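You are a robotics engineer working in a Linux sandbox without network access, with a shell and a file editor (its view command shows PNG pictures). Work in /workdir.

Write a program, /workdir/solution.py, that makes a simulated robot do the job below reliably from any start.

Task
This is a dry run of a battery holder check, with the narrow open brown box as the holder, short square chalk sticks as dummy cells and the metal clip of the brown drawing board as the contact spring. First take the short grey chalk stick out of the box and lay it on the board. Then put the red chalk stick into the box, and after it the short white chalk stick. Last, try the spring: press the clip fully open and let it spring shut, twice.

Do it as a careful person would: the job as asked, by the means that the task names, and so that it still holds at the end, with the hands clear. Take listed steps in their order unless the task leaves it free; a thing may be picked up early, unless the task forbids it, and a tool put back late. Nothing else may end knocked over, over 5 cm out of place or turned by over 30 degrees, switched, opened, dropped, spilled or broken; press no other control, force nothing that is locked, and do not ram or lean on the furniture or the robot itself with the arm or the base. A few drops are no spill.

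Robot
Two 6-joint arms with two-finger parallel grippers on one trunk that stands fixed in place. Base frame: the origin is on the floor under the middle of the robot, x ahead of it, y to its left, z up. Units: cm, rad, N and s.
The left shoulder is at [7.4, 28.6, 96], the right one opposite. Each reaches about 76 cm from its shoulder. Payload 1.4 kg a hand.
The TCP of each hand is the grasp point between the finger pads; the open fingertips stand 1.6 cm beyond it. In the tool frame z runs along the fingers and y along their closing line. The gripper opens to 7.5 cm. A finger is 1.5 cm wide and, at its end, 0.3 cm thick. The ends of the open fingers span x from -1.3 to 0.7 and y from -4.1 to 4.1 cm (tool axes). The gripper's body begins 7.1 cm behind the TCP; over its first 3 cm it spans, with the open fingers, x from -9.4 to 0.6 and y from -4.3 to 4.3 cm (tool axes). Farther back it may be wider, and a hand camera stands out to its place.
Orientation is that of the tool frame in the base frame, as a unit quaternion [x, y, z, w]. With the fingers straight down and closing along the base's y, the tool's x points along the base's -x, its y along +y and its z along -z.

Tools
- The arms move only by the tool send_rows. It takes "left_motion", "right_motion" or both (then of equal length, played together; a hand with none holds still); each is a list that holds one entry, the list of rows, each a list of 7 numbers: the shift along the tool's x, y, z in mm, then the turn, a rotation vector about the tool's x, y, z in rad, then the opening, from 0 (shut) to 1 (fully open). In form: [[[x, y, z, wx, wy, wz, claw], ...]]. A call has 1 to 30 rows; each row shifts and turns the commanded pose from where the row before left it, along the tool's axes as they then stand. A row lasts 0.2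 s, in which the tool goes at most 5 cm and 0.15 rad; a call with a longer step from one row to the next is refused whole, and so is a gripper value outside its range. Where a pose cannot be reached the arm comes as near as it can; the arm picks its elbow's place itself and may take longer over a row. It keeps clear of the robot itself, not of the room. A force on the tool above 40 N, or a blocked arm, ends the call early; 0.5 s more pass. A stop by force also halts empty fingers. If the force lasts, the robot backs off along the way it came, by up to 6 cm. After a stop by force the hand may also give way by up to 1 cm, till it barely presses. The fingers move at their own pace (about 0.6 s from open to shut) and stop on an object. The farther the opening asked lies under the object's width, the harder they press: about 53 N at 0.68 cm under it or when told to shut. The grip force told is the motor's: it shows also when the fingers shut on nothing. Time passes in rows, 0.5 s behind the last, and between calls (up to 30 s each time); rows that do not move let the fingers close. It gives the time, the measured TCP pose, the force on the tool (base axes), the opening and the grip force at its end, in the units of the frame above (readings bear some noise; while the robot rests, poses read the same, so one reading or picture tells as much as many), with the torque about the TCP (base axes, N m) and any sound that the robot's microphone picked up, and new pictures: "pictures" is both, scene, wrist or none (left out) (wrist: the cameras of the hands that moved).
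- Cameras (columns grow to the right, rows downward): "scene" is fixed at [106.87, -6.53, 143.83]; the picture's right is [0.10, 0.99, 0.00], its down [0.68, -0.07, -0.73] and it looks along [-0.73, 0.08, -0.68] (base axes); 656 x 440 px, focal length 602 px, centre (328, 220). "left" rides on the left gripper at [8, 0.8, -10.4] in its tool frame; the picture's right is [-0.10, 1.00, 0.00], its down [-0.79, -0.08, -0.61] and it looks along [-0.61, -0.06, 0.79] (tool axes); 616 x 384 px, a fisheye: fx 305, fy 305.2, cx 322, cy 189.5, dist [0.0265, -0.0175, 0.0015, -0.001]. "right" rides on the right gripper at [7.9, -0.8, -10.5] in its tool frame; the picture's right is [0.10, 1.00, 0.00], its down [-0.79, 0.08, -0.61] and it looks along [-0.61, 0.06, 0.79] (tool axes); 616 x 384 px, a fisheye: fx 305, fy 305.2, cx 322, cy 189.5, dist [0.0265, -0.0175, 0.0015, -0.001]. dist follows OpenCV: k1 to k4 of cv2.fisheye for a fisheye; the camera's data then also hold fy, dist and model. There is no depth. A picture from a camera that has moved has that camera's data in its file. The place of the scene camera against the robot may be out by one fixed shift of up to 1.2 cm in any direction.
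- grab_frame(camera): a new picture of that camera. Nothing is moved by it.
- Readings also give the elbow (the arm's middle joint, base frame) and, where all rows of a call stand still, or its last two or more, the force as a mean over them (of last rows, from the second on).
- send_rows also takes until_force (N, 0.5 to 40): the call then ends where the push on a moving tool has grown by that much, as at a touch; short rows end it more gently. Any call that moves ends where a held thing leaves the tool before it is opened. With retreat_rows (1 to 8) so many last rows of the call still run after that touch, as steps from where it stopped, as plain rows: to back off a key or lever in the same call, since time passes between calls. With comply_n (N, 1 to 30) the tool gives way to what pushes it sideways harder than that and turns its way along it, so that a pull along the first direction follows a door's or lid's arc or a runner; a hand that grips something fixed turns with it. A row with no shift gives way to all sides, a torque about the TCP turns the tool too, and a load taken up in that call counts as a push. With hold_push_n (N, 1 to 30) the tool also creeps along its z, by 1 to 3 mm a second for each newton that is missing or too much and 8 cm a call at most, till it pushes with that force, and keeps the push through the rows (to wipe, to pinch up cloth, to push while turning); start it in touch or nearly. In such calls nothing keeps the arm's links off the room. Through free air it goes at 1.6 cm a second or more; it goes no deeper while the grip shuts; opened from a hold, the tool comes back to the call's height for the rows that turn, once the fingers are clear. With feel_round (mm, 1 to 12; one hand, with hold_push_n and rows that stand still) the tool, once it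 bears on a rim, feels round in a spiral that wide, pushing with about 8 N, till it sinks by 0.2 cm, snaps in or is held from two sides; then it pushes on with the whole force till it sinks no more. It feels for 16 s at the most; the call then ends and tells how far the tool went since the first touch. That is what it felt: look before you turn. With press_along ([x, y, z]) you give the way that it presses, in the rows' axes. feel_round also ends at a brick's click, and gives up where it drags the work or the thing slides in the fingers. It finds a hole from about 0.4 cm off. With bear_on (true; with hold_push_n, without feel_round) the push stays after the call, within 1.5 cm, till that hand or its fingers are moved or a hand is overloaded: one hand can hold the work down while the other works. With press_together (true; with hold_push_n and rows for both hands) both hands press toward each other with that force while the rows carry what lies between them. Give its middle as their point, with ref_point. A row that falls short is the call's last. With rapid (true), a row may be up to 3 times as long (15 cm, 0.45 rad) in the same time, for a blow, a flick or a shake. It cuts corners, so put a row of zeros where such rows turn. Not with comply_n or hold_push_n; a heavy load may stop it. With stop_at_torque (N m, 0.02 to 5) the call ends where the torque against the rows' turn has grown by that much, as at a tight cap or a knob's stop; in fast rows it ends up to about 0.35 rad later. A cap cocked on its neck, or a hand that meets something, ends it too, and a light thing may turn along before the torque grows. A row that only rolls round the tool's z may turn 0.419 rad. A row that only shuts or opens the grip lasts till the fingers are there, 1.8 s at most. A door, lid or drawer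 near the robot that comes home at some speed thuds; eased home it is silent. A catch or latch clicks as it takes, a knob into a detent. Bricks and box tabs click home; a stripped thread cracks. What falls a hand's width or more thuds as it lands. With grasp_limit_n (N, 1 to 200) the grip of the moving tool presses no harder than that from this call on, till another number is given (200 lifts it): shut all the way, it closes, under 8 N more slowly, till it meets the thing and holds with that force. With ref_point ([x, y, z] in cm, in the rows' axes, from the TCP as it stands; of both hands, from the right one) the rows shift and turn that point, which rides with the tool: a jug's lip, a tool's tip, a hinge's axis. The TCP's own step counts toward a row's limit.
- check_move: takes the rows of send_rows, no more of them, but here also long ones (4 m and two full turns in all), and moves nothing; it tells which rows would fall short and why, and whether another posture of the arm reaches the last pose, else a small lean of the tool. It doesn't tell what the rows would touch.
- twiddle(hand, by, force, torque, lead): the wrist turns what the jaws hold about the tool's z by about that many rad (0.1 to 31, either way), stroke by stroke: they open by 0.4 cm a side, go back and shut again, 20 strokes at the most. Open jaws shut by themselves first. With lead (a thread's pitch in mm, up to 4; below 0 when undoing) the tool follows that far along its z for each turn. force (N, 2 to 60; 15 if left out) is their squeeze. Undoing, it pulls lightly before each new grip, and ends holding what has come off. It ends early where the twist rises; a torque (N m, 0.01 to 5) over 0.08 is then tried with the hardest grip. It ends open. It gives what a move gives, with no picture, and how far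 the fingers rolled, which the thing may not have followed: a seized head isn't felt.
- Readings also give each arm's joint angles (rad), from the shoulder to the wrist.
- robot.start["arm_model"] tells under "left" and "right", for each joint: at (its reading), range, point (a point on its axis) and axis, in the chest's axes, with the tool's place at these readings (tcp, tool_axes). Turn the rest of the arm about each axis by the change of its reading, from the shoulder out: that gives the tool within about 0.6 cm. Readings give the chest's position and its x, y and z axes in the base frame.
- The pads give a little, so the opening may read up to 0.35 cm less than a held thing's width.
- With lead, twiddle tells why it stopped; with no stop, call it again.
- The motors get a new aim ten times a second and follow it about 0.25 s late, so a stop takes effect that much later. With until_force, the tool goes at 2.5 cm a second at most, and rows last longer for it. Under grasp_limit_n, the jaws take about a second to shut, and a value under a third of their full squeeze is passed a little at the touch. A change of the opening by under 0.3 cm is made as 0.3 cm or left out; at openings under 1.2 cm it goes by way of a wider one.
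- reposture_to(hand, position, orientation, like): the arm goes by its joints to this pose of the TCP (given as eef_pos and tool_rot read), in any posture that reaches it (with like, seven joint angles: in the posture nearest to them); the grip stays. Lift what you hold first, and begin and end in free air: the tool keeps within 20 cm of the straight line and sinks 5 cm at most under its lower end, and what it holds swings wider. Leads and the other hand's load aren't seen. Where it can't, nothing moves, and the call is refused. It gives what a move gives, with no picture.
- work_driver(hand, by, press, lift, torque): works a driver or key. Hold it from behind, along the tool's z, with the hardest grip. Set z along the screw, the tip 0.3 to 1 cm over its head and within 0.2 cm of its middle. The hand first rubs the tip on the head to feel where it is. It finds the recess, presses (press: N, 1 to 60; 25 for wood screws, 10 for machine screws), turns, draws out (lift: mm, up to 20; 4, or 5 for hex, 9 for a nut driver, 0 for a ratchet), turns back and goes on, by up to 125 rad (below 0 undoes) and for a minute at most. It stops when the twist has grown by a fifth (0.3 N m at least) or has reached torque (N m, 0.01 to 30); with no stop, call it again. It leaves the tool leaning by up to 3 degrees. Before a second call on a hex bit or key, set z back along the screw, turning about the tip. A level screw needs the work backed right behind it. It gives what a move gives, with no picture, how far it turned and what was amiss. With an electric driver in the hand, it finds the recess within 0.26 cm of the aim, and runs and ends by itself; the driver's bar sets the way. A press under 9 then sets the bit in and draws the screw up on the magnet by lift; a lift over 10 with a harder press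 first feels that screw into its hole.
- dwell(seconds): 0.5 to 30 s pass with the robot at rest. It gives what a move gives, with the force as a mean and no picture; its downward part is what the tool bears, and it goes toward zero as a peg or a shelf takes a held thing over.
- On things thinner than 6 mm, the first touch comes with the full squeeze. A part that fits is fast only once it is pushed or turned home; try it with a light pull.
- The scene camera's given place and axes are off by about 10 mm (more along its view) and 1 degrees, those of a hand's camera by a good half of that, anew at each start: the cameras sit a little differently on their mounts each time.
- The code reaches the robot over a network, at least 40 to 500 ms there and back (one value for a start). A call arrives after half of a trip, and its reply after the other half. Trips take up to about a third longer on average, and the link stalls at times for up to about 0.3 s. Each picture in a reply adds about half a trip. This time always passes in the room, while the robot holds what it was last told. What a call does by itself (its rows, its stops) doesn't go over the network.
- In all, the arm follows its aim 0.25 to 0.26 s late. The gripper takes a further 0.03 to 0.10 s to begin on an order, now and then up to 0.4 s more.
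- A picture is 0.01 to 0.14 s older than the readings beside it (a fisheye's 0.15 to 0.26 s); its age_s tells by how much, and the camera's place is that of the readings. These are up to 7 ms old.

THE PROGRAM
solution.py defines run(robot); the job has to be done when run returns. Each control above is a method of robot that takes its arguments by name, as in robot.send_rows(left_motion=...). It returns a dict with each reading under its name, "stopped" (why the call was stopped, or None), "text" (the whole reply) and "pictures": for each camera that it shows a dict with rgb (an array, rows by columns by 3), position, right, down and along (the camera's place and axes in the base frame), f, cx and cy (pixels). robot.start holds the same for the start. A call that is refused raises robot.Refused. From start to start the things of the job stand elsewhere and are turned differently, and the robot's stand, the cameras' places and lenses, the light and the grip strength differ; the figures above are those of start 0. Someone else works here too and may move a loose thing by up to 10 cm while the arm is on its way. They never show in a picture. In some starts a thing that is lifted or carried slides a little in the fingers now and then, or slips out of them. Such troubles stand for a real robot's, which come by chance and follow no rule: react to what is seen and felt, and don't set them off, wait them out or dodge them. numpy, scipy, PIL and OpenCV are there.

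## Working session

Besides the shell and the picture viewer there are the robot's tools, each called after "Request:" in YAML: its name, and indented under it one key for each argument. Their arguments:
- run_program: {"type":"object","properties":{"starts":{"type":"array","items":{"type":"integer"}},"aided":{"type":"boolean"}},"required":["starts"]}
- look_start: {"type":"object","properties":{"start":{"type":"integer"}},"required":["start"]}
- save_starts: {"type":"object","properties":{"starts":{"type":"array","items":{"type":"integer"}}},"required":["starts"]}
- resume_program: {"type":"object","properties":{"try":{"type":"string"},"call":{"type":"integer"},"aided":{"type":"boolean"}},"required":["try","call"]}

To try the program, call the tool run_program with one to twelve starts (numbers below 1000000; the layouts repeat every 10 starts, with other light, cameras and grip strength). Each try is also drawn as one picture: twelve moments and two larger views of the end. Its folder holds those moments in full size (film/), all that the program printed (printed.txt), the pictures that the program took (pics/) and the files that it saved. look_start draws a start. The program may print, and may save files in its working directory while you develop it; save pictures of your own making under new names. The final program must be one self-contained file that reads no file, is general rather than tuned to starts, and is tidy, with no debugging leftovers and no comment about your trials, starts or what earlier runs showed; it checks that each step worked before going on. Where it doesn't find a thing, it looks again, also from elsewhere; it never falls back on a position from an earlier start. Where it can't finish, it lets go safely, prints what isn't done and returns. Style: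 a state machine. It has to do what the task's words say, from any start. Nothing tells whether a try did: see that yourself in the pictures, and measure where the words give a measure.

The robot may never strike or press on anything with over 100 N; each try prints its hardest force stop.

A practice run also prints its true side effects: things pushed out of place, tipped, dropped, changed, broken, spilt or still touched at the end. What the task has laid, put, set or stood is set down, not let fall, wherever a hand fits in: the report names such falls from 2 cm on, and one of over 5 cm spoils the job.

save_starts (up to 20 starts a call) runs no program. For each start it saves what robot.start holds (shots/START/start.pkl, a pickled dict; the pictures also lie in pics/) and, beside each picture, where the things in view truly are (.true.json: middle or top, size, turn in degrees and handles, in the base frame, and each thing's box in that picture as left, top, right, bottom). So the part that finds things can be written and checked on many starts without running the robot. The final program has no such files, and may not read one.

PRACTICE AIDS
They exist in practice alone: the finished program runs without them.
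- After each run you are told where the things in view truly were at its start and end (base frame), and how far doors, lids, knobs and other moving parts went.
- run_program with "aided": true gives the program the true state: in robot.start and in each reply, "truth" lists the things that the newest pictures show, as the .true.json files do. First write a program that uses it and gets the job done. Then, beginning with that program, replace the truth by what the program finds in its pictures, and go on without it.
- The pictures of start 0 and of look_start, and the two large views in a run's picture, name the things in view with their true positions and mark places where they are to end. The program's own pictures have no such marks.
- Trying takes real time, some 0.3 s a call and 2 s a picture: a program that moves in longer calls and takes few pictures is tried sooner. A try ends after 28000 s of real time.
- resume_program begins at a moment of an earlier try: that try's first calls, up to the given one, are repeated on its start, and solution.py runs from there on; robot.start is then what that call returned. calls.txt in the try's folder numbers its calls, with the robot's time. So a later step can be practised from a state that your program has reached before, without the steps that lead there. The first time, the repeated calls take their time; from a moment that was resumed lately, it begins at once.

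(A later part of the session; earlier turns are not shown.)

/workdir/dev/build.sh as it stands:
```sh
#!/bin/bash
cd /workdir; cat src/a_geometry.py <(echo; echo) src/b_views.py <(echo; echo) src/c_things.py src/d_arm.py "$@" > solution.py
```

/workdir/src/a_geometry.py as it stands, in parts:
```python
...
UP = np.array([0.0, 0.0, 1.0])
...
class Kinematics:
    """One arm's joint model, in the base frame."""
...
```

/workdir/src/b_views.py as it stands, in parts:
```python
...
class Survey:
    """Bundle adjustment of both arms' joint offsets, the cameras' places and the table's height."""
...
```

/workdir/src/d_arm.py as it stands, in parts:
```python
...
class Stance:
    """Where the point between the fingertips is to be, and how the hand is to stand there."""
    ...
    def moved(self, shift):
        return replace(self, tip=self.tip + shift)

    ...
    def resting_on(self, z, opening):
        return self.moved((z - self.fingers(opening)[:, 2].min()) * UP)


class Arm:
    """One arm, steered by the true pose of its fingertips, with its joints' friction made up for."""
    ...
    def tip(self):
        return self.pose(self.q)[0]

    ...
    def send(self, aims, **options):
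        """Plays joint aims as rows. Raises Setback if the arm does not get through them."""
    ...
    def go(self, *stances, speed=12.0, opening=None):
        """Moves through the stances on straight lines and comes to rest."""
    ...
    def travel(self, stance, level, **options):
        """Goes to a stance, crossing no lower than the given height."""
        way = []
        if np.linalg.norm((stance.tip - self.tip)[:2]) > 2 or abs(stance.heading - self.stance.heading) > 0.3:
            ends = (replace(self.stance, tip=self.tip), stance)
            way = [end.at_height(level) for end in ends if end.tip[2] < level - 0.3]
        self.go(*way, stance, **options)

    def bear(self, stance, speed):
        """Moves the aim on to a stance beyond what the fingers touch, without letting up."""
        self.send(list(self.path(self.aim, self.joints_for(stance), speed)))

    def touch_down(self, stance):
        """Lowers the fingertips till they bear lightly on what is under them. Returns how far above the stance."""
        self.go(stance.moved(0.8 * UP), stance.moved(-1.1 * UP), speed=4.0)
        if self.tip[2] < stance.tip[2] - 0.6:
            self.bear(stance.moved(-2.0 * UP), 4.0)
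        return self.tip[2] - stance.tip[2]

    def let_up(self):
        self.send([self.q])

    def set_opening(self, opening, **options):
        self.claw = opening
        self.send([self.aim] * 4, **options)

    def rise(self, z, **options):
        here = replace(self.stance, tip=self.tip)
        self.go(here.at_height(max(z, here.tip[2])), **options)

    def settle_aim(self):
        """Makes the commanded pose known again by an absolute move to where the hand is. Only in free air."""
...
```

Request:
resume_program:
  try: "runs/012_start0"
  call: 34

```text
start 0: the program ran to its end; ended at 223 s after 89 calls; force stops 0; side effects: pastel sanguine broken; pastel grey broken; pastel white broken; picture: runs/023_start0/film.png
truly, at the start (base frame, cm): grey pastel stick middle [63.0, -19.0, 76.5], turned 0.0 degrees; drawing board top [49.8, 16.4, 76.4], turned -176.0 degrees; sanguine pastel stick middle [43.8, -15.2, 76.3], turned -47.0 degrees; willow box top [63.0, -19.0, 76.1], turned -90.0 degrees; white pastel stick middle [52.5, -20.3, 76.3], turned 3.0 degrees; drawing board clip middle [50.9, 1.0, 77.4], turned to -0.0 degrees (shut 0.0, open 32.0); drawing board middle [49.9, 15.2, 76.9], turned -176.0 degrees; willow charcoal box middle [63.0, -19.0, 76.9], turned -90.0 degrees
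truly, at the end (base frame, cm): grey pastel stick middle [824.9, -715.2, -5999.7], turned 48.0 degrees; drawing board top [49.8, 16.4, 76.4], turned -176.0 degrees; sanguine pastel stick middle [824.9, -515.2, -5999.7], turned -44.0 degrees; willow box top [62.8, -19.0, 76.1], turned -90.0 degrees; white pastel stick middle [824.8, -915.2, -5999.7], turned 6.0 degrees; drawing board clip middle [50.9, 1.0, 77.4], turned to -0.0 degrees (shut 0.0, open 32.0); drawing board middle [49.9, 15.2, 76.9], turned -176.0 degrees; willow charcoal box middle [62.8, -19.0, 76.9], turned -90.0 degrees; finished leaf study middle [81.5, 19.5, 76.0], its own corners [[66.1, 29.2, 76.0], [67.2, 8.2, 76.0], [96.9, 9.8, 76.2], [95.8, 30.7, 76.0]], 100% lying open; pot sketch middle [85.2, -15.1, 76.0], its own corners [[70.9, -3.9, 76.0], [69.9, -24.9, 76.0], [99.6, -26.2, 76.0], [100.5, -5.3, 76.0]], 100% lying open
truly, parts that move: drawing board clip turns from 0 (shut) to 32 (open) degrees: -0 at the start, -0 to -0 on the way, -0 at the end
red (0.6, 0, 0, (0, 7)) BROKE at 0 w [0. 0. 0.] F [0. 0. 0.] z 76.34 76.39 [-0.6, 0.4, -0.4]
white (0, 0, -2.0, (0, 7)) BROKE at 12 w [0.61 0.61 0.61] F [5.7 7.6 8.6] z 75.99 76.10 [1.5, -0.6, 1.0]
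grey (0.5, 0, 0, (0, 7)) BROKE at 8 w [0.   0.58 0.58] F [0.1 8.5 9.8] z 77.04 77.50 [6.7, 6.7, -0.9]
```

```bash
cd /workdir; tail -32 runs/020_start0/calls.txt | awk '{print $2}' | python3 -c "
import sys,numpy as np
t=np.array([float(x) for x in sys.stdin]); print(np.round(np.diff(t),1))"; tail -8 runs/015_start0/calls.txt; python -c "import mujoco" 2>&1; grep -c . runs/020_start0/calls.txt
```

```text
[1.2 1.2 1.5 1.4 1.  1.3 1.  1.2 1.  1.4 1.2 1.1 1.  1.3 1.3 1.2 1.  1.
 1.  1.2 1.2 1.4 1.1 1.  1.2 1.  1.3 1.4 1.3 1.2 1.6]
32 70.8 s send_rows
33 73.6 s send_rows
34 74.6 s send_rows
35 77.5 s send_rows
36 79.3 s send_rows
37 81.9 s send_rows
38 83.8 s send_rows
39 86.7 s send_rows
206
```

```bash
cd /workdir; cat > solution.py <<'EOF'
import numpy as np, cv2
def col(r):
    p=r['pictures']['right']['rgb'].astype(np.float32)+6
    m=np.clip((np.log(p[...,0]/p[...,1])-0.5)/0.18,0,1)*(p[...,1]<0.5*190)*(p[...,0]>45)
    m=m[150:165,280:370]; return round(280+float((m.sum(0)*np.arange(90)).sum()/max(m.sum(),1)),1)
def run(robot):
    o=1.9/7.5; out=[]
    for i in range(96):
        sgn=1 if (i//12)%2 else -1
        t=robot.send_rows(right_motion=[[[0,0,0,0,0,0,o],[0,3*sgn,0,0,0,0,o]]],grasp_limit_n=200)
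        r=robot.send_rows(right_motion=[[[0,0,0.02*(i%2),0,0,0,1.3/7.5]]],pictures='wrist')
        out.append((sgn,i%2,round(r['time_s']-t['time_s'],1),t['right_gripper_width'],r['right_gripper_width'],col(r)))
    np.save('w.npy',np.array(out))
EOF
```

```text
(no output)
```

Request:
resume_program:
  try: "runs/012_start0"
  call: 34

```text
start 0: the program ran to its end; ended at 362 s after 192 calls; force stops 0; side effects: none; picture: runs/024_start0/film.png
truly, at the start (base frame, cm): grey pastel stick middle [63.0, -19.0, 76.5], turned 0.0 degrees; drawing board top [49.8, 16.4, 76.4], turned -176.0 degrees; sanguine pastel stick middle [43.8, -15.2, 76.3], turned -47.0 degrees; willow box top [63.0, -19.0, 76.1], turned -90.0 degrees; white pastel stick middle [52.5, -20.3, 76.3], turned 3.0 degrees; drawing board clip middle [50.9, 1.0, 77.4], turned to -0.0 degrees (shut 0.0, open 32.0); drawing board middle [49.9, 15.2, 76.9], turned -176.0 degrees; willow charcoal box middle [63.0, -19.0, 76.9], turned -90.0 degrees
truly, at the end (base frame, cm): grey pastel stick middle [48.3, 10.0, 76.7], turned 44.0 degrees; drawing board top [49.8, 16.4, 76.4], turned -176.0 degrees; sanguine pastel stick middle [43.1, -15.5, 76.3], turned -46.0 degrees; willow box top [62.8, -19.0, 76.1], turned -90.0 degrees; white pastel stick middle [52.5, -20.3, 76.3], turned 3.0 degrees; drawing board clip middle [50.9, 1.0, 77.4], turned to -0.0 degrees (shut 0.0, open 32.0); willow charcoal box middle [62.8, -19.0, 76.9], turned -90.0 degrees; drawing board middle [49.9, 15.2, 76.9], turned -176.0 degrees; soft charcoal pencil middle [76.7, -32.5, 76.3], turned -170.0 degrees; medium charcoal pencil middle [84.2, -18.6, 76.4], turned 107.0 degrees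; medium charcoal pencil middle [80.0, -33.6, 76.3], turned -168.0 degrees; pot sketch middle [85.2, -15.1, 76.0], its own corners [[70.9, -3.9, 76.0], [69.9, -24.9, 76.0], [99.6, -26.2, 76.0], [100.5, -5.3, 76.0]], 100% lying open; paper blending stump middle [83.6, -27.9, 76.6], turned 17.0 degrees; soft charcoal pencil middle [85.6, -29.9, 76.3], turned -163.0 degrees; medium charcoal pencil middle [85.0, -31.7, 76.3], turned -168.0 degrees
truly, parts that move: drawing board clip turns from 0 (shut) to 32 (open) degrees: -0 at the start, -0 to -0 on the way, -0 at the end
```

```bash
cd /workdir; python - <<'EOF'
import numpy as np
a=np.load('runs/024_start0/w.npy'); np.set_printoptions(linewidth=200,suppress=True,precision=2)
for k in range(8):
    b=a[12*k:12*k+12]; print(b[0,0],'col',b[:,5]); print('    w',b[:,4]); print('    t',b[:,2])
EOF
```

```text
-1.0 col [329.  329.  316.9 317.3 319.  328.6 327.  320.1 320.2 322.4 322.7 326.3]
    w [1.3  1.26 1.26 1.26 1.22 1.26 1.33 1.33 1.33 1.3  1.3  1.3 ]
    t [1.2 1.2 1.  1.  1.  1.  1.2 1.2 1.  1.2 1.2 1.2]
1.0 col [329.  324.3 322.1 314.9 318.  314.9 315.  319.  315.  317.6 314.9 314.9]
    w [1.3 1.3 1.3 1.3 1.3 1.3 1.3 1.3 1.3 1.3 1.3 1.3]
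    t [1.  1.4 1.  1.2 1.2 1.2 1.3 1.5 1.3 1.4 1.3 1.2]
-1.0 col [318.1 320.  319.2 324.3 328.  328.1 329.5 314.6 320.5 329.3 323.9 329.1]
    w [1.3  1.3  1.3  1.26 1.26 1.33 1.33 1.33 1.33 1.3  1.3  1.3 ]
    t [1.1 1.3 1.2 1.3 1.2 1.2 1.2 1.2 1.2 1.2 1.3 1.2]
1.0 col [328.9 326.8 322.2 317.1 316.2 323.9 317.4 316.3 317.7 317.  318.4 316.3]
    w [1.3  1.26 1.26 1.26 1.26 1.26 1.26 1.26 1.26 1.26 1.26 1.26]
    t [1.2 1.3 1.1 1.3 1.  1.3 1.2 1.2 1.2 1.3 1.2 1.2]
-1.0 col [316.8 322.4 324.7 328.1 329.1 329.7 327.  329.5 327.4 329.2 329.1 326.4]
    w [1.26 1.26 1.26 1.26 1.26 1.33 1.33 1.33 1.33 1.3  1.3  1.3 ]
    t [1.  1.2 1.2 1.2 1.2 1.3 1.1 1.  1.2 1.2 1.  1.2]
1.0 col [327.3 324.4 317.9 315.3 317.2 314.8 316.4 315.4 315.  320.1 315.  320.5]
    w [1.3 1.3 1.3 1.3 1.3 1.3 1.3 1.3 1.3 1.3 1.3 1.3]
    t [1.2 1.2 1.2 1.1 1.2 1.3 1.1 1.3 1.  1.2 1.2 1.5]
-1.0 col [321.4 326.4 327.7 329.1 328.8 328.7 329.5 327.4 328.3 329.4 328.3 328.5]
    w [1.3  1.3  1.3  1.3  1.26 1.26 1.33 1.37 1.33 1.33 1.33 1.3 ]
    t [1.  1.2 1.2 1.2 1.1 1.3 1.  1.  1.2 1.1 1.2 1.2]
1.0 col [328.1 327.3 321.9 315.7 319.5 314.8 314.9 316.9 315.8 315.  318.7 315.1]
    w [1.3 1.3 1.3 1.3 1.3 1.3 1.3 1.3 1.3 1.3 1.3 1.3]
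    t [1.2 1.1 1.2 1.  1.2 1.1 1.2 1.2 1.2 1.1 1.2 1. ]
```

```bash
cd /workdir; ls runs/024_start0/pics | head -4; python - <<'EOF'
import glob,cv2,numpy as np
fs=sorted(glob.glob('runs/024_start0/pics/*right.png'))
print(len(fs))
fs=fs[-96:] if len(fs)>=96 else fs
ims=[cv2.resize(cv2.imread(f)[95:235,282:362],None,fx=2,fy=2,interpolation=cv2.INTER_CUBIC) for f in fs[:8]+fs[28:36]]
cv2.imwrite('tmp/a.png',np.vstack([np.hstack(ims[:8]),np.hstack(ims[8:])]))
EOF
```

```text
048_right.json
048_right.png
051_right.json
051_right.png
96
```

View /workdir/tmp/a.png

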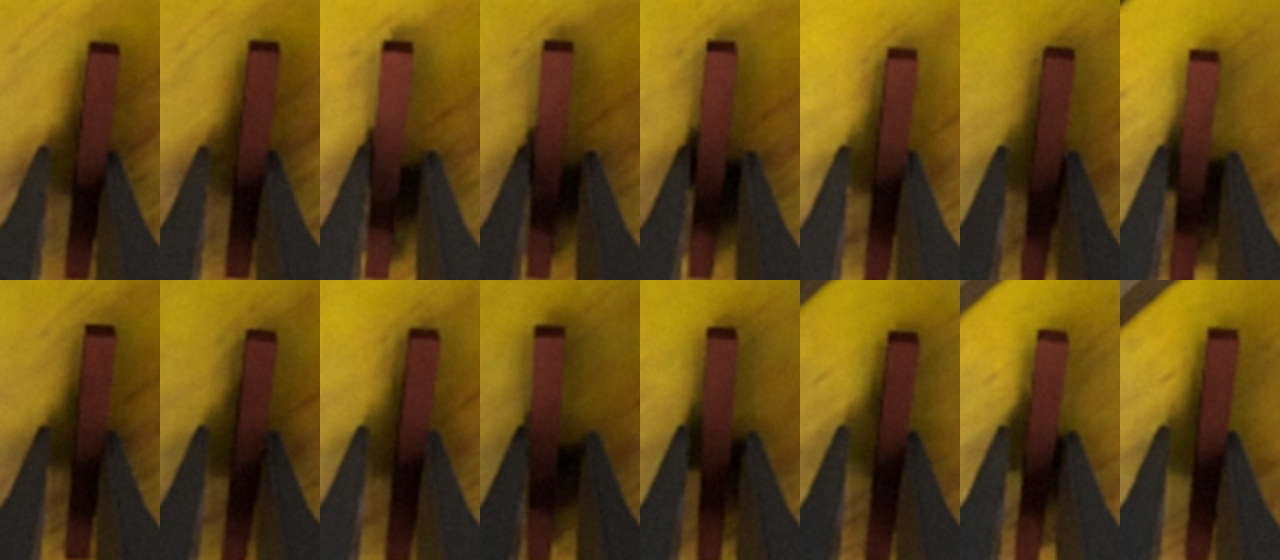

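```bash
cd /workdir; python - <<'EOF'
import glob,json,numpy as np
np.set_printoptions(linewidth=200,suppress=True,precision=2)
a=np.load('runs/024_start0/w.npy')
P=np.array([json.load(open(f))['position'] for f in sorted(glob.glob('runs/024_start0/pics/*right.json'))])
u=np.array([np.cos(np.radians(43.2)),np.sin(np.radians(43.2)),0])
h=P@u; s=h+(a[:,5]-322.1)/22.1
gap=(a[:,4]-0.645)/2
for k in range(8):
    sl=slice(max(12*k,1),12*k+12); pv=slice(sl.start-1,sl.stop-1); sg=a[12*k,0]
    need=sg*(h[sl]-s[pv])-gap[sl]
    print(sg,'dh',sg*(h[sl]-h[pv]),'z',P[sl,2].mean().round(2)); print('   need',np.maximum(need,0)); print('   ds  ',sg*(s[sl]-s[pv]))
EOF
```

```text
-1.0 dh [0.16 0.33 0.13 0.18 0.46 0.23 0.42 0.19 0.2  0.56 0.21] z 88.11
   need [0.17 0.33 0.   0.   0.01 0.19 0.3  0.   0.   0.24 0.  ]
   ds   [0.16 0.88 0.11 0.1  0.02 0.31 0.74 0.19 0.1  0.54 0.04]
1.0 dh [-0.16  0.29  0.16  0.31  0.38  0.28  0.36  0.24  0.34  0.32  0.29  0.24] z 88.24
   need [0.   0.   0.   0.   0.38 0.14 0.36 0.24 0.15 0.31 0.17 0.24]
   ds   [-0.03  0.07  0.06 -0.01  0.52  0.14  0.36  0.42  0.16  0.44  0.17  0.24]
-1.0 dh [0.14 0.17 0.04 0.28 0.19 0.37 0.15 0.35 0.28 0.5  0.2  0.31] z 88.09
   need [0.   0.   0.   0.   0.   0.29 0.08 0.34 0.   0.1  0.2  0.06]
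   ds   [-0.    0.08  0.08  0.05  0.03  0.36  0.09  1.02  0.02  0.1   0.45  0.08]
1.0 dh [-0.02  0.17  0.27  0.21  0.05  0.49  0.35  0.3   0.31  0.28  0.29  0.27] z 88.23
   need [0.   0.   0.   0.   0.   0.45 0.   0.2  0.26 0.17 0.21 0.13]
   ds   [-0.03  0.08  0.06 -0.02  0.01  0.84  0.05  0.25  0.37  0.24  0.35  0.17]
-1.0 dh [0.04 0.17 0.24 0.23 0.23 0.32 0.23 0.22 0.47 0.3  0.16 0.19] z 88.11
   need [0.   0.   0.   0.04 0.19 0.3  0.24 0.1  0.46 0.21 0.16 0.18]
   ds   [ 0.02 -0.08  0.14  0.08  0.18  0.3   0.36  0.11  0.57  0.22  0.17  0.31]
1.0 dh [-0.21  0.14  0.39  0.23  0.22  0.43  0.28  0.18  0.33  0.28  0.3   0.26] z 88.22
   need [0.   0.   0.   0.09 0.2  0.33 0.29 0.11 0.3  0.27 0.06 0.26]
   ds   [-0.17  0.01  0.09  0.11  0.31  0.32  0.36  0.13  0.31  0.51  0.07  0.51]
-1.0 dh [0.04 0.21 0.19 0.26 0.11 0.3  0.23 0.56 0.23 0.11 0.6  0.13] z 88.12
   need [0.   0.   0.06 0.18 0.12 0.3  0.19 0.53 0.13 0.05 0.59 0.09]
   ds   [ 0.   -0.02  0.13  0.19  0.12  0.3   0.2   0.65  0.19  0.06  0.65  0.13]
1.0 dh [0.01 0.12 0.24 0.31 0.23 0.46 0.19 0.31 0.22 0.45 0.28 0.17] z 88.22
   need [0.   0.   0.   0.   0.19 0.25 0.2  0.3  0.13 0.41 0.28 0.  ]
   ds   [-0.01  0.08 -0.01  0.03  0.4   0.24  0.2   0.4   0.17  0.41  0.45  0.01]
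```

```bash
cd /workdir; cat > dev/x5.py <<'EOF'


def harness(robot, plans):
    rng=np.random.default_rng(3)
    K={s:Kinematics(robot.start,s) for s in ('left','right')}
    S=Survey(K); a=Arm(robot,'right',S)
    base=a.tip.copy(); a.stance=Stance(base,np.radians(-46.8)); a.claw=2.8
    bias=base-[43.8,-15.2,76.0]
    a.rise(81,speed=5,grasp_limit_n=200); a.settle_aim()
    where={'red':([43.8,-15.2,76.0],-47),'white':([52.5,-20.3,76.0],3),'grey':([48.3,10.0,76.4],44)}
    log={}
    for name,configs in plans:
        p,yaw=where[name]; p=np.array(p)+bias*[1,1,0]; broke=False
        for pitch,n,trial,args in configs:
            st=Stance(p,np.radians(yaw),pitch,0)
            a.travel(st.moved(3.5*UP),81,opening=3.2)
            a.touch_down(st.resting_on(p[2],3.2))
            z0=a.tip[2]; a.let_up()
            here=replace(st,tip=a.tip); L=[]
            a.set_opening(1.2); a.set_opening(0.85)
            for i in range(n):
                try: rec=trial(a,here,i,*args)
                except Setback: rec=()
                L.append((a.opening,a.reply['right_grasp_force'],*rec))
                if 'crash' in a.reply['text']: broke=True; break
            log[name,trial.__name__,args]=L
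            F=np.array([l[1] for l in L])
            print(name,pitch,trial.__name__,args,'BROKE at' if broke else 'ok',len(L),'touches',(F>1).sum(),'F',np.round(np.percentile(F,[10,30,50,70,90,100]),1),'z %.2f %.2f'%(z0,a.tip[2]),L[-3:])
            a.set_opening(3.0); a.rise(80,speed=5); a.settle_aim()
            if broke: break
    import pickle; pickle.dump(log,open('log.pkl','wb'))
def grip(a,o):
    t=a.reply['time_s']; a.claw=o; a.send([a.aim]); return round(a.reply['time_s']-t,1)
def free(a,here,i,wide,ask):
    grip(a,wide); w=a.opening
    if 'crash' in a.reply['text']: return ('opening',)
    return w,grip(a,ask)
def pressed(a,here,i,wide,ask,depth):
    grip(a,wide); a.bear(here.moved(-depth*UP),6); fz=a.reply['right_force'][2]
    t=grip(a,ask); w,f=a.opening,a.reply['right_grasp_force']
    if 'crash' in a.reply['text']: return ('closing',fz,t)
    a.bear(here,3)
    return fz,t,w,f
EOF
cat > dev/x6.py <<'EOF'
def run(robot):
    harness(robot,[('red',[(0,120,free,(1.0,0.62)),(0,60,free,(1.0,0.55)),(0,60,free,(0.85,0.5))]),
                   ('white',[(0,50,pressed,(1.0,0.55,3.5)),(0,50,pressed,(1.0,0.48,3.5))]),
                   ('grey',[(0.4,100,free,(0.9,0.58)),(0.4,60,free,(0.8,0.48))])])
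EOF
dev/build.sh dev/x5.py dev/x6.py
```

```text
(no output)
```

Request:
resume_program:
  try: "runs/012_start0"
  call: 34

```text
start 0: the program crashed; ended at 75 s after 0 calls; force stops 0; side effects: none; picture: runs/025_start0/film.png
truly, at the start (base frame, cm): grey pastel stick middle [63.0, -19.0, 76.5], turned 0.0 degrees; drawing board top [49.8, 16.4, 76.4], turned -176.0 degrees; sanguine pastel stick middle [43.8, -15.2, 76.3], turned -47.0 degrees; willow box top [63.0, -19.0, 76.1], turned -90.0 degrees; white pastel stick middle [52.5, -20.3, 76.3], turned 3.0 degrees; drawing board clip middle [50.9, 1.0, 77.4], turned to -0.0 degrees (shut 0.0, open 32.0); drawing board middle [49.9, 15.2, 76.9], turned -176.0 degrees; willow charcoal box middle [63.0, -19.0, 76.9], turned -90.0 degrees
truly, at the end (base frame, cm): grey pastel stick middle [48.3, 10.0, 76.7], turned 44.0 degrees; drawing board top [49.8, 16.4, 76.4], turned -176.0 degrees; sanguine pastel stick middle [43.8, -15.2, 76.3], turned -47.0 degrees; willow box top [62.8, -19.0, 76.1], turned -90.0 degrees; white pastel stick middle [52.5, -20.3, 76.3], turned 3.0 degrees; drawing board clip middle [50.9, 1.0, 77.4], turned to -0.0 degrees (shut 0.0, open 32.0); willow charcoal box middle [62.8, -19.0, 76.9], turned -90.0 degrees; drawing board middle [49.9, 15.2, 76.9], turned -176.0 degrees; soft charcoal pencil middle [76.7, -32.5, 76.3], turned -170.0 degrees; medium charcoal pencil middle [84.2, -18.6, 76.4], turned 107.0 degrees; medium charcoal pencil middle [80.0, -33.6, 76.3], turned -168.0 degrees; pot sketch middle [85.2, -15.1, 76.0], its own corners [[70.9, -3.9, 76.0], [69.9, -24.9, 76.0], [99.6, -26.2, 76.0], [100.5, -5.3, 76.0]], 100% lying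 open; paper blending stump middle [83.6, -27.9, 76.6], turned 17.0 degrees; soft charcoal pencil middle [85.6, -29.9, 76.3], turned -163.0 degrees
truly, parts that move: drawing board clip turns from 0 (shut) to 32 (open) degrees: -0 at the start, -0 to -0 on the way, -0 at the end
Traceback (most recent call last):
  File "solution.py", line 852, in run
    harness(robot,[('red',[(0,120,free,(1.0,0.62)),(0,60,free,(1.0,0.55)),(0,60,free,(0.85,0.5))]),
    ~~~~~~~^^^^^^^^^^^^^^^^^^^^^^^^^^^^^^^^^^^^^^^^^^^^^^^^^^^^^^^^^^^^^^^^^^^^^^^^^^^^^^^^^^^^^^^^
  File "solution.py", line 816, in harness
    a.rise(81,speed=5,grasp_limit_n=200); a.settle_aim()
    ~~~~~~^^^^^^^^^^^^^^^^^^^^^^^^^^^^^^
  File "solution.py", line 776, in rise
    self.go(here.at_height(max(z, here.tip[2])), **options)
    ~~~~~~~^^^^^^^^^^^^^^^^^^^^^^^^^^^^^^^^^^^^^^^^^^^^^^^^
TypeError: Arm.go() got an unexpected keyword argument 'grasp_limit_n'
```

```bash
cd /workdir; sed -i 's/a.rise(81,speed=5,grasp_limit_n=200); a.settle_aim()/a.set_opening(2.8,grasp_limit_n=200); a.rise(81,speed=5); a.settle_aim()/' dev/x5.py; dev/build.sh dev/x5.py dev/x6.py
```

```text
(no output)
```

Request:
resume_program:
  try: "runs/012_start0"
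  call: 34

```text
start 0: the program ran to its end; ended at 832 s after 492 calls; force stops 0; side effects: pastel sanguine broken; pastel grey broken; pastel white broken; picture: runs/026_start0/film.png
truly, at the start (base frame, cm): grey pastel stick middle [63.0, -19.0, 76.5], turned 0.0 degrees; drawing board top [49.8, 16.4, 76.4], turned -176.0 degrees; sanguine pastel stick middle [43.8, -15.2, 76.3], turned -47.0 degrees; willow box top [63.0, -19.0, 76.1], turned -90.0 degrees; white pastel stick middle [52.5, -20.3, 76.3], turned 3.0 degrees; drawing board clip middle [50.9, 1.0, 77.4], turned to -0.0 degrees (shut 0.0, open 32.0); drawing board middle [49.9, 15.2, 76.9], turned -176.0 degrees; willow charcoal box middle [63.0, -19.0, 76.9], turned -90.0 degrees
truly, at the end (base frame, cm): grey pastel stick middle [824.9, -715.2, -5999.7], turned 46.0 degrees; drawing board top [49.8, 16.4, 76.4], turned -176.0 degrees; sanguine pastel stick middle [824.9, -515.2, -5999.7], turned -46.0 degrees; willow box top [62.8, -19.0, 76.1], turned -90.0 degrees; white pastel stick middle [824.8, -915.2, -5999.7], turned 4.0 degrees; drawing board clip middle [50.9, 1.0, 77.4], turned to -0.0 degrees (shut 0.0, open 32.0); drawing board middle [49.9, 15.2, 76.9], turned -176.0 degrees; willow charcoal box middle [62.8, -19.0, 76.9], turned -90.0 degrees; finished leaf study middle [81.5, 19.5, 76.0], its own corners [[66.1, 29.2, 76.0], [67.2, 8.2, 76.0], [96.9, 9.8, 76.2], [95.8, 30.7, 76.0]], 100% lying open
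truly, parts that move: drawing board clip turns from 0 (shut) to 32 (open) degrees: -0 at the start, -0 to -0 on the way, -0 at the end
red 0 free (1.0, 0.62) ok 120 touches 42 F [0.  0.1 0.1 1.2 3.3 6. ] z 75.97 76.01 [(0.68, 0.0, 1.01, 1.5), (0.65, 3.5, 1.01, 1.6), (0.65, 1.8, 1.04, 1.4)]
red 0 free (1.0, 0.55) BROKE at 2 touches 1 F [0.8 2.4 3.8 5.4 6.8 7.6] z 75.88 76.04 [(0.61, 7.6, 0.86, 1.2), (0.61, 0.1, 1.01, 1.9)]
white 0 pressed (1.0, 0.55, 3.5) BROKE at 1 touches 1 F [6. 6. 6. 6. 6. 6.] z 75.98 75.89 [(0.0, 6.0, 'closing', 11.8, 1.6)]
grey 0.4 free (0.9, 0.58) ok 100 touches 64 F [ 0.   0.1  4.3  5.7 44.  46. ] z 76.87 76.99 [(0.54, 46.0, 0.94, 1.6), (0.61, 5.4, 0.86, 1.4), (0.65, 0.1, 0.83, 1.6)]
grey 0.4 free (0.8, 0.48) BROKE at 1 touches 0 F [0.1 0.1 0.1 0.1 0.1 0.1] z 76.89 77.02 [(0.4, 0.1)]
```

```bash
cd /workdir; python - <<'EOF'
import pickle
L=pickle.load(open('runs/026_start0/log.pkl','rb'))
for k in [('grey','free',(0.9,0.58)),('red','free',(1.0,0.62))]:
    print(k); print(' '.join('%.2f>%.2f/%.0f/%.1f'%(l[2],l[0],l[1],l[3]) for l in L[k][:100 if k[0]=='grey' else 45]))
EOF
```

```text
('grey', 'free', (0.9, 0.58))
0.79>0.65/0/1.5 0.90>0.61/3/1.2 0.83>0.61/6/1.2 1.01>0.61/2/1.4 0.86>0.61/6/1.4 1.01>0.65/0/1.7 0.90>0.50/45/1.7 0.86>0.61/6/1.6 0.79>0.50/46/1.6 0.90>0.54/44/2.1 0.86>0.61/5/1.2 0.79>0.65/0/1.5 0.90>0.54/44/1.5 0.90>0.54/44/1.5 0.86>0.61/5/1.4 0.79>0.61/3/1.6 0.83>0.65/0/1.5 0.94>0.65/0/1.5 0.86>0.61/4/1.6 0.83>0.65/0/2.1 0.90>0.65/1/1.5 0.90>0.54/44/2.0 0.90>0.65/0/1.5 0.86>0.61/4/1.6 0.79>0.65/0/2.0 0.90>0.65/0/1.5 0.90>0.54/43/1.7 0.86>0.65/0/1.5 0.90>0.65/0/1.9 0.90>0.58/14/2.1 0.86>0.61/5/1.5 0.79>0.65/0/1.5 0.90>0.61/4/1.6 0.83>0.54/44/1.5 0.86>0.61/4/1.5 0.83>0.65/0/1.5 0.86>0.61/5/1.4 0.79>0.65/0/1.5 0.90>0.50/45/1.5 0.86>0.61/4/1.6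 0.83>0.65/0/1.6 0.86>0.61/5/1.5 0.83>0.65/1/1.6 0.86>0.61/4/1.5 0.83>0.65/0/1.5 0.86>0.61/5/1.6 0.79>0.50/45/1.2 0.86>0.61/5/1.5 0.79>0.65/0/1.5 0.90>0.54/43/2.2 0.86>0.61/5/1.5 0.79>0.65/0/1.5 0.90>0.61/3/1.5 0.83>0.61/6/1.4 1.01>0.65/0/1.9 0.90>0.61/3/1.2 0.83>0.58/6/1.5 1.01>0.61/6/1.4 1.01>0.54/44/2.3 0.86>0.54/44/2.1 0.86>0.61/6/1.5 0.79>0.61/3/1.2 0.83>0.65/0/1.3 0.94>0.54/43/2.2 0.86>0.61/5/1.3 1.01>0.65/0/2.1 0.86>0.61/5/1.5 0.79>0.65/0/1.5 0.90>0.50/45/1.3 0.86>0.65/0/1.5 0.86>0.61/6/1.5 1.01>0.65/0/1.8 0.90>0.54/44/1.5 0.86>0.61/4/1.4 0.83>0.65/0/1.5 0.94>0.54/44/1.6 0.86>0.61/5/1.5 0.83>0.68/0/1.5 0.94>0.65/3/1.7 0.86>0.54/44/1.5 0.86>0.61/4/1.5 0.83>0.68/0/1.5 0.94>0.61/6/1.6 0.83>0.54/44/1.5 0.86>0.61/5/1.2 0.83>0.65/0/1.5 0.94>0.65/0/1.1 0.94>0.54/45/1.6 0.86>0.61/5/1.4 0.83>0.65/0/1.5 0.94>0.54/44/1.5 0.86>0.61/5/1.4 0.83>0.65/0/1.5 0.94>0.65/4/1.5 0.86>0.54/44/1.8 0.86>0.68/0/1.5 0.94>0.68/0/1.5 0.94>0.54/46/1.6 0.86>0.61/5/1.4 0.83>0.65/0/1.6
('red', 'free', (1.0, 0.62))
0.94>0.68/0/1.5 0.94>0.65/0/1.5 0.94>0.65/0/1.5 0.90>0.65/1/1.5 1.04>0.65/2/1.4 1.04>0.65/1/1.4 1.04>0.65/1/5.9 1.04>0.68/0/1.4 1.01>0.65/4/1.6 1.04>0.68/0/1.4 0.94>0.65/2/1.7 1.04>0.65/1/1.2 1.04>0.65/2/1.7 1.04>0.65/1/1.4 1.04>0.65/1/5.8 1.04>0.65/0/5.8 1.04>0.65/1/5.8 1.04>0.68/0/1.5 1.01>0.65/3/1.5 1.04>0.68/0/1.4 0.94>0.68/0/1.6 0.97>0.65/5/1.2 1.04>0.65/0/1.5 0.94>0.65/1/5.8 1.04>0.65/1/5.8 1.04>0.68/0/1.2 1.01>0.68/0/1.6 1.01>0.68/0/1.5 0.97>0.65/4/1.5 1.04>0.65/0/1.4 0.94>0.65/0/1.5 0.94>0.65/1/1.5 1.04>0.68/0/1.4 0.97>0.68/0/1.5 0.94>0.65/0/1.5 0.90>0.65/2/1.5 1.04>0.65/3/1.4 1.04>0.68/0/1.4 0.97>0.72/0/1.5 1.01>0.65/1/1.5 1.04>0.68/0/1.2 0.97>0.68/0/1.2 0.94>0.65/1/1.2 1.04>0.65/2/1.6 1.04>0.68/0/1.5
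```

```bash
cd /workdir; cat >> dev/x5.py <<'EOF'
def carry(a,here,i,wide,ask):
    for k in range(25):
        grip(a,wide); grip(a,ask)
        if a.reply['right_grasp_force']>1.5: break
    f0=a.reply['right_grasp_force']
    a.go(here.moved(1.2*UP),speed=3); f1=a.reply['right_grasp_force']
    a.go(replace(here.moved([-6,0,1.5]),heading=here.heading+0.6),here.moved(1.5*UP),speed=12); f2=a.reply['right_grasp_force']
    a.touch_down(here); a.let_up()
    return k,f0,f1,f2
EOF
cat > dev/x6.py <<'EOF'
def run(robot):
    harness(robot,[('red',[(0,12,carry,(1.2,0.62)),(0,80,free,(1.4,0.61))]),
                   ('white',[(0,150,free,(1.2,0.62)),(0,8,carry,(1.2,0.62))]),
                   ('grey',[(0.4,150,free,(1.2,0.62)),(0.4,8,carry,(1.2,0.62))])])
EOF
dev/build.sh dev/x5.py dev/x6.py
```

```text
(no output)
```

Request:
resume_program:
  try: "runs/012_start0"
  call: 34

```text
start 0: the program ran to its end; ended at 1771 s after 1101 calls; force stops 0; side effects: none; picture: runs/027_start0/film.png
truly, at the start (base frame, cm): grey pastel stick middle [63.0, -19.0, 76.5], turned 0.0 degrees; drawing board top [49.8, 16.4, 76.4], turned -176.0 degrees; sanguine pastel stick middle [43.8, -15.2, 76.3], turned -47.0 degrees; willow box top [63.0, -19.0, 76.1], turned -90.0 degrees; white pastel stick middle [52.5, -20.3, 76.3], turned 3.0 degrees; drawing board clip middle [50.9, 1.0, 77.4], turned to -0.0 degrees (shut 0.0, open 32.0); drawing board middle [49.9, 15.2, 76.9], turned -176.0 degrees; willow charcoal box middle [63.0, -19.0, 76.9], turned -90.0 degrees
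truly, at the end (base frame, cm): grey pastel stick middle [48.3, 9.9, 76.7], turned 45.0 degrees; drawing board top [49.8, 16.4, 76.4], turned -176.0 degrees; sanguine pastel stick middle [43.6, -15.4, 76.3], turned -46.0 degrees; willow box top [62.8, -19.0, 76.1], turned -90.0 degrees; white pastel stick middle [52.2, -20.4, 76.3], turned 4.0 degrees; drawing board clip middle [50.9, 1.0, 77.4], turned to -0.0 degrees (shut 0.0, open 32.0); drawing board middle [49.9, 15.2, 76.9], turned -176.0 degrees; willow charcoal box middle [62.8, -19.0, 76.9], turned -90.0 degrees; finished leaf study middle [81.5, 19.5, 76.0], its own corners [[66.1, 29.2, 76.0], [67.2, 8.2, 76.0], [96.9, 9.8, 76.2], [95.8, 30.7, 76.0]], 100% lying open; pot sketch middle [85.2, -15.1, 76.0], its own corners [[70.9, -3.9, 76.0], [69.9, -24.9, 76.0], [99.6, -26.2, 76.0], [100.5, -5.3, 76.0]], 100% lying open
truly, parts that move: drawing board clip turns from 0 (shut) to 32 (open) degrees: -0 at the start, -0 to -0 on the way, -0 at the end
red 0 carry (1.2, 0.62) ok 12 touches 12 F [1.9 2.9 4.1 4.9 5.1 5.7] z 75.97 76.00 [(0.65, 4.6, 1, 4.6, 4.4, 4.5), (0.65, 2.5), (0.65, 5.0, 1, 4.8, 5.5, 4.2)]
red 0 free (1.4, 0.61) ok 80 touches 36 F [0.  0.1 0.2 3.4 5.4 5.9] z 75.94 76.00 [(0.65, 3.7, 1.37, 1.2), (0.68, 0.1, 1.44, 1.1), (0.65, 5.1, 1.37, 1.2)]
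white 0 free (1.2, 0.62) ok 150 touches 52 F [0.  0.1 0.1 2.1 4.3 6. ] z 75.97 76.30 [(0.65, 3.9, 1.19, 1.1), (0.68, 0.0, 1.22, 1.0), (0.65, 4.5, 1.15, 1.2)]
white 0 carry (1.2, 0.62) ok 8 touches 8 F [2.4 3.1 4.1 4.5 4.9 5.1] z 75.98 76.19 [(0.65, 2.0, 4, 2.6, 2.2, 1.9), (0.65, 4.0, 1, 3.7, 3.8, 3.7), (0.65, 5.1, 1, 5.5, 5.0, 4.5)]
grey 0.4 free (1.2, 0.62) ok 150 touches 49 F [0.  0.1 0.2 1.9 3.8 5.5] z 77.00 77.02 [(0.65, 0.7, 1.22, 5.8), (0.68, 0.1, 1.26, 1.2), (0.65, 2.6, 1.19, 1.2)]
grey 0.4 carry (1.2, 0.62) ok 8 touches 8 F [2.4 2.7 2.8 2.9 3.7 4.8] z 76.90 76.98 [(0.65, 3.2, 4, 2.7, 2.7, 2.8), (0.65, 2.7, 4, 2.4, 2.5, 2.9), (0.65, 2.9, 4, 3.2, 2.8, 2.5)]
```

```bash
cd /workdir; python - <<'EOF'
import pickle
L=pickle.load(open('runs/027_start0/log.pkl','rb'))
for k in L:
    if k[1]=='carry': print(k,L[k])
    else: print(k,' '.join('%.2f>%.0f'%(l[2],l[1]) for l in L[k][:60]), max(l[1] for l in L[k]), min(l[0] for l in L[k]))
EOF
grep -n -i "stop" runs/027_start0/calls.txt | head
```

```text
('red', 'carry', (1.2, 0.62)) [(0.65, 5.0, 0, 4.8, 4.3, 5.1), (0.65, 2.8), (0.65, 4.3, 1, 4.7, 4.4, 4.1), (0.65, 5.7, 1, 5.5, 5.2, 5.2), (0.65, 1.8, 2, 2.3, 1.9, 2.0), (0.65, 3.9, 1, 4.1, 4.1, 4.7), (0.65, 5.1, 1, 5.1, 4.9, 5.6), (0.65, 1.8, 2, 1.8, 2.1, 2.5), (0.65, 3.2), (0.65, 4.6, 1, 4.6, 4.4, 4.5), (0.65, 2.5), (0.65, 5.0, 1, 4.8, 5.5, 4.2)]
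('red', 'free', (1.4, 0.61)) 1.37>6 1.44>0 1.44>0 1.40>1 1.44>0 1.37>4 1.44>0 1.37>5 1.44>0 1.37>5 1.44>0 1.44>0 1.40>2 1.44>0 1.37>4 1.44>0 1.37>5 1.44>0 1.37>6 1.44>0 1.44>0 1.40>2 1.44>0 1.37>3 1.44>0 1.37>5 1.44>0 1.37>6 1.44>0 1.44>0 1.40>2 1.44>0 1.37>4 1.44>0 1.37>5 1.44>0 1.37>6 1.44>0 1.44>0 1.40>2 1.44>0 1.37>3 1.44>0 1.37>5 1.44>0 1.37>5 1.44>0 1.44>0 1.40>2 1.44>0 1.37>3 1.44>0 1.37>5 1.44>0 1.37>6 1.44>0 1.44>0 1.40>2 1.44>0 1.37>4 5.9 0.65
('white', 'free', (1.2, 0.62)) 1.15>0 1.22>1 1.22>0 1.19>2 1.22>0 1.19>5 1.22>0 1.15>5 1.22>0 1.15>0 1.22>2 1.26>0 1.19>3 1.22>0 1.15>5 1.22>0 1.15>5 1.22>1 1.22>0 1.19>3 1.22>0 1.15>0 1.19>2 1.22>0 1.15>3 1.22>0 1.26>0 1.19>2 1.22>0 1.15>4 1.22>1 1.26>0 1.19>2 1.22>0 1.15>5 1.22>2 1.22>0 1.19>3 1.22>0 1.15>0 1.22>0 1.22>0 1.19>2 1.22>0 1.15>0 1.22>1 1.26>0 1.19>2 1.22>0 1.15>0 1.22>0 1.26>0 1.19>2 1.22>0 1.15>5 1.22>1 1.26>0 1.19>3 1.22>0 1.15>5 6.0 0.61
('white', 'carry', (1.2, 0.62)) [(0.65, 2.6, 3, 2.8, 2.6, 2.6), (0.65, 4.2, 1, 4.0, 3.8, 4.1), (0.65, 4.8, 1, 5.1, 5.2, 5.1), (0.65, 3.0, 4, 3.3, 2.9, 3.4), (0.65, 4.5, 1, 4.4, 4.5, 5.1), (0.65, 2.0, 4, 2.6, 2.2, 1.9), (0.65, 4.0, 1, 3.7, 3.8, 3.7), (0.65, 5.1, 1, 5.5, 5.0, 4.5)]
('grey', 'free', (1.2, 0.62)) 1.22>0 1.19>3 1.22>0 1.15>0 1.22>1 1.22>0 1.19>3 1.22>0 1.15>0 1.22>1 1.22>0 1.19>4 1.22>0 1.26>0 1.19>2 1.22>0 1.15>4 1.22>0 1.26>0 1.19>2 1.22>0 1.15>5 1.22>1 1.26>0 1.19>3 1.22>0 1.15>0 1.22>0 1.26>0 1.19>2 1.22>0 1.15>4 1.22>0 1.26>0 1.19>3 1.22>0 1.15>5 1.22>1 1.22>0 1.19>3 1.22>0 1.15>0 1.22>0 1.26>0 1.19>2 1.22>0 1.15>5 1.22>0 1.22>0 1.19>3 1.22>0 1.15>0 1.22>0 1.26>0 1.19>3 1.22>0 1.15>5 1.22>1 1.22>0 1.19>3 5.5 0.61
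('grey', 'carry', (1.2, 0.62)) [(0.61, 4.8, 0, 4.2, 4.4, 4.8), (0.65, 2.9, 2, 2.5, 2.9, 2.5), (0.65, 2.8, 4, 2.7, 2.9, 2.5), (0.65, 2.3, 4, 2.3, 2.6, 3.1), (0.65, 2.5, 4, 2.6, 2.6, 2.8), (0.65, 3.2, 4, 2.7, 2.7, 2.8), (0.65, 2.7, 4, 2.4, 2.5, 2.9), (0.65, 2.9, 4, 3.2, 2.8, 2.5)]
```

```bash
cd /workdir; sed -i 's/except Setback: rec=()/except Setback as e: rec=(); print(i,e,a.reply["time_s"],a.tip,a.reply["right_force"],a.reply["text"].split("\\n")[-2:])/' dev/x5.py
cat > dev/x6.py <<'EOF'
def run(robot):
    harness(robot,[('red',[(0,12,carry,(1.2,0.62))])])
EOF
dev/build.sh dev/x5.py dev/x6.py
```

```text
(no output)
```

Request:
resume_program:
  try: "runs/012_start0"
  call: 34

```text
start 0: the program ran to its end; ended at 266 s after 127 calls; force stops 0; side effects: none; picture: runs/028_start0/film.png
truly, at the start (base frame, cm): grey pastel stick middle [63.0, -19.0, 76.5], turned 0.0 degrees; drawing board top [49.8, 16.4, 76.4], turned -176.0 degrees; sanguine pastel stick middle [43.8, -15.2, 76.3], turned -47.0 degrees; willow box top [63.0, -19.0, 76.1], turned -90.0 degrees; white pastel stick middle [52.5, -20.3, 76.3], turned 3.0 degrees; drawing board clip middle [50.9, 1.0, 77.4], turned to -0.0 degrees (shut 0.0, open 32.0); drawing board middle [49.9, 15.2, 76.9], turned -176.0 degrees; willow charcoal box middle [63.0, -19.0, 76.9], turned -90.0 degrees
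truly, at the end (base frame, cm): grey pastel stick middle [48.3, 10.0, 76.7], turned 44.0 degrees; drawing board top [49.8, 16.4, 76.4], turned -176.0 degrees; sanguine pastel stick middle [43.3, -15.3, 76.3], turned -45.0 degrees; willow box top [62.8, -19.0, 76.1], turned -90.0 degrees; white pastel stick middle [52.5, -20.3, 76.3], turned 3.0 degrees; drawing board clip middle [50.9, 1.0, 77.4], turned to -0.0 degrees (shut 0.0, open 32.0); willow charcoal box middle [62.8, -19.0, 76.9], turned -90.0 degrees; drawing board middle [49.9, 15.2, 76.9], turned -176.0 degrees; soft charcoal pencil middle [76.7, -32.5, 76.3], turned -170.0 degrees; medium charcoal pencil middle [84.2, -18.6, 76.4], turned 107.0 degrees; medium charcoal pencil middle [80.0, -33.6, 76.3], turned -168.0 degrees; pot sketch middle [85.2, -15.1, 76.0], its own corners [[70.9, -3.9, 76.0], [69.9, -24.9, 76.0], [99.6, -26.2, 76.0], [100.5, -5.3, 76.0]], 100% lying open; paper blending stump middle [83.6, -27.9, 76.6], turned 17.0 degrees
truly, parts that move: drawing board clip turns from 0 (shut) to 32 (open) degrees: -0 at the start, -0 to -0 on the way, -0 at the end
red 0 carry (1.2, 0.62) ok 12 touches 12 F [2.1 3.4 3.8 4.4 5.3 5.9] z 75.92 75.97 [(0.65, 1.6, 2, 1.8, 1.6, 1.7), (0.65, 4.5, 1, 4.1, 3.5, 4.1), (0.65, 3.4, 4, 3.2, 3.3, 3.1)]
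```

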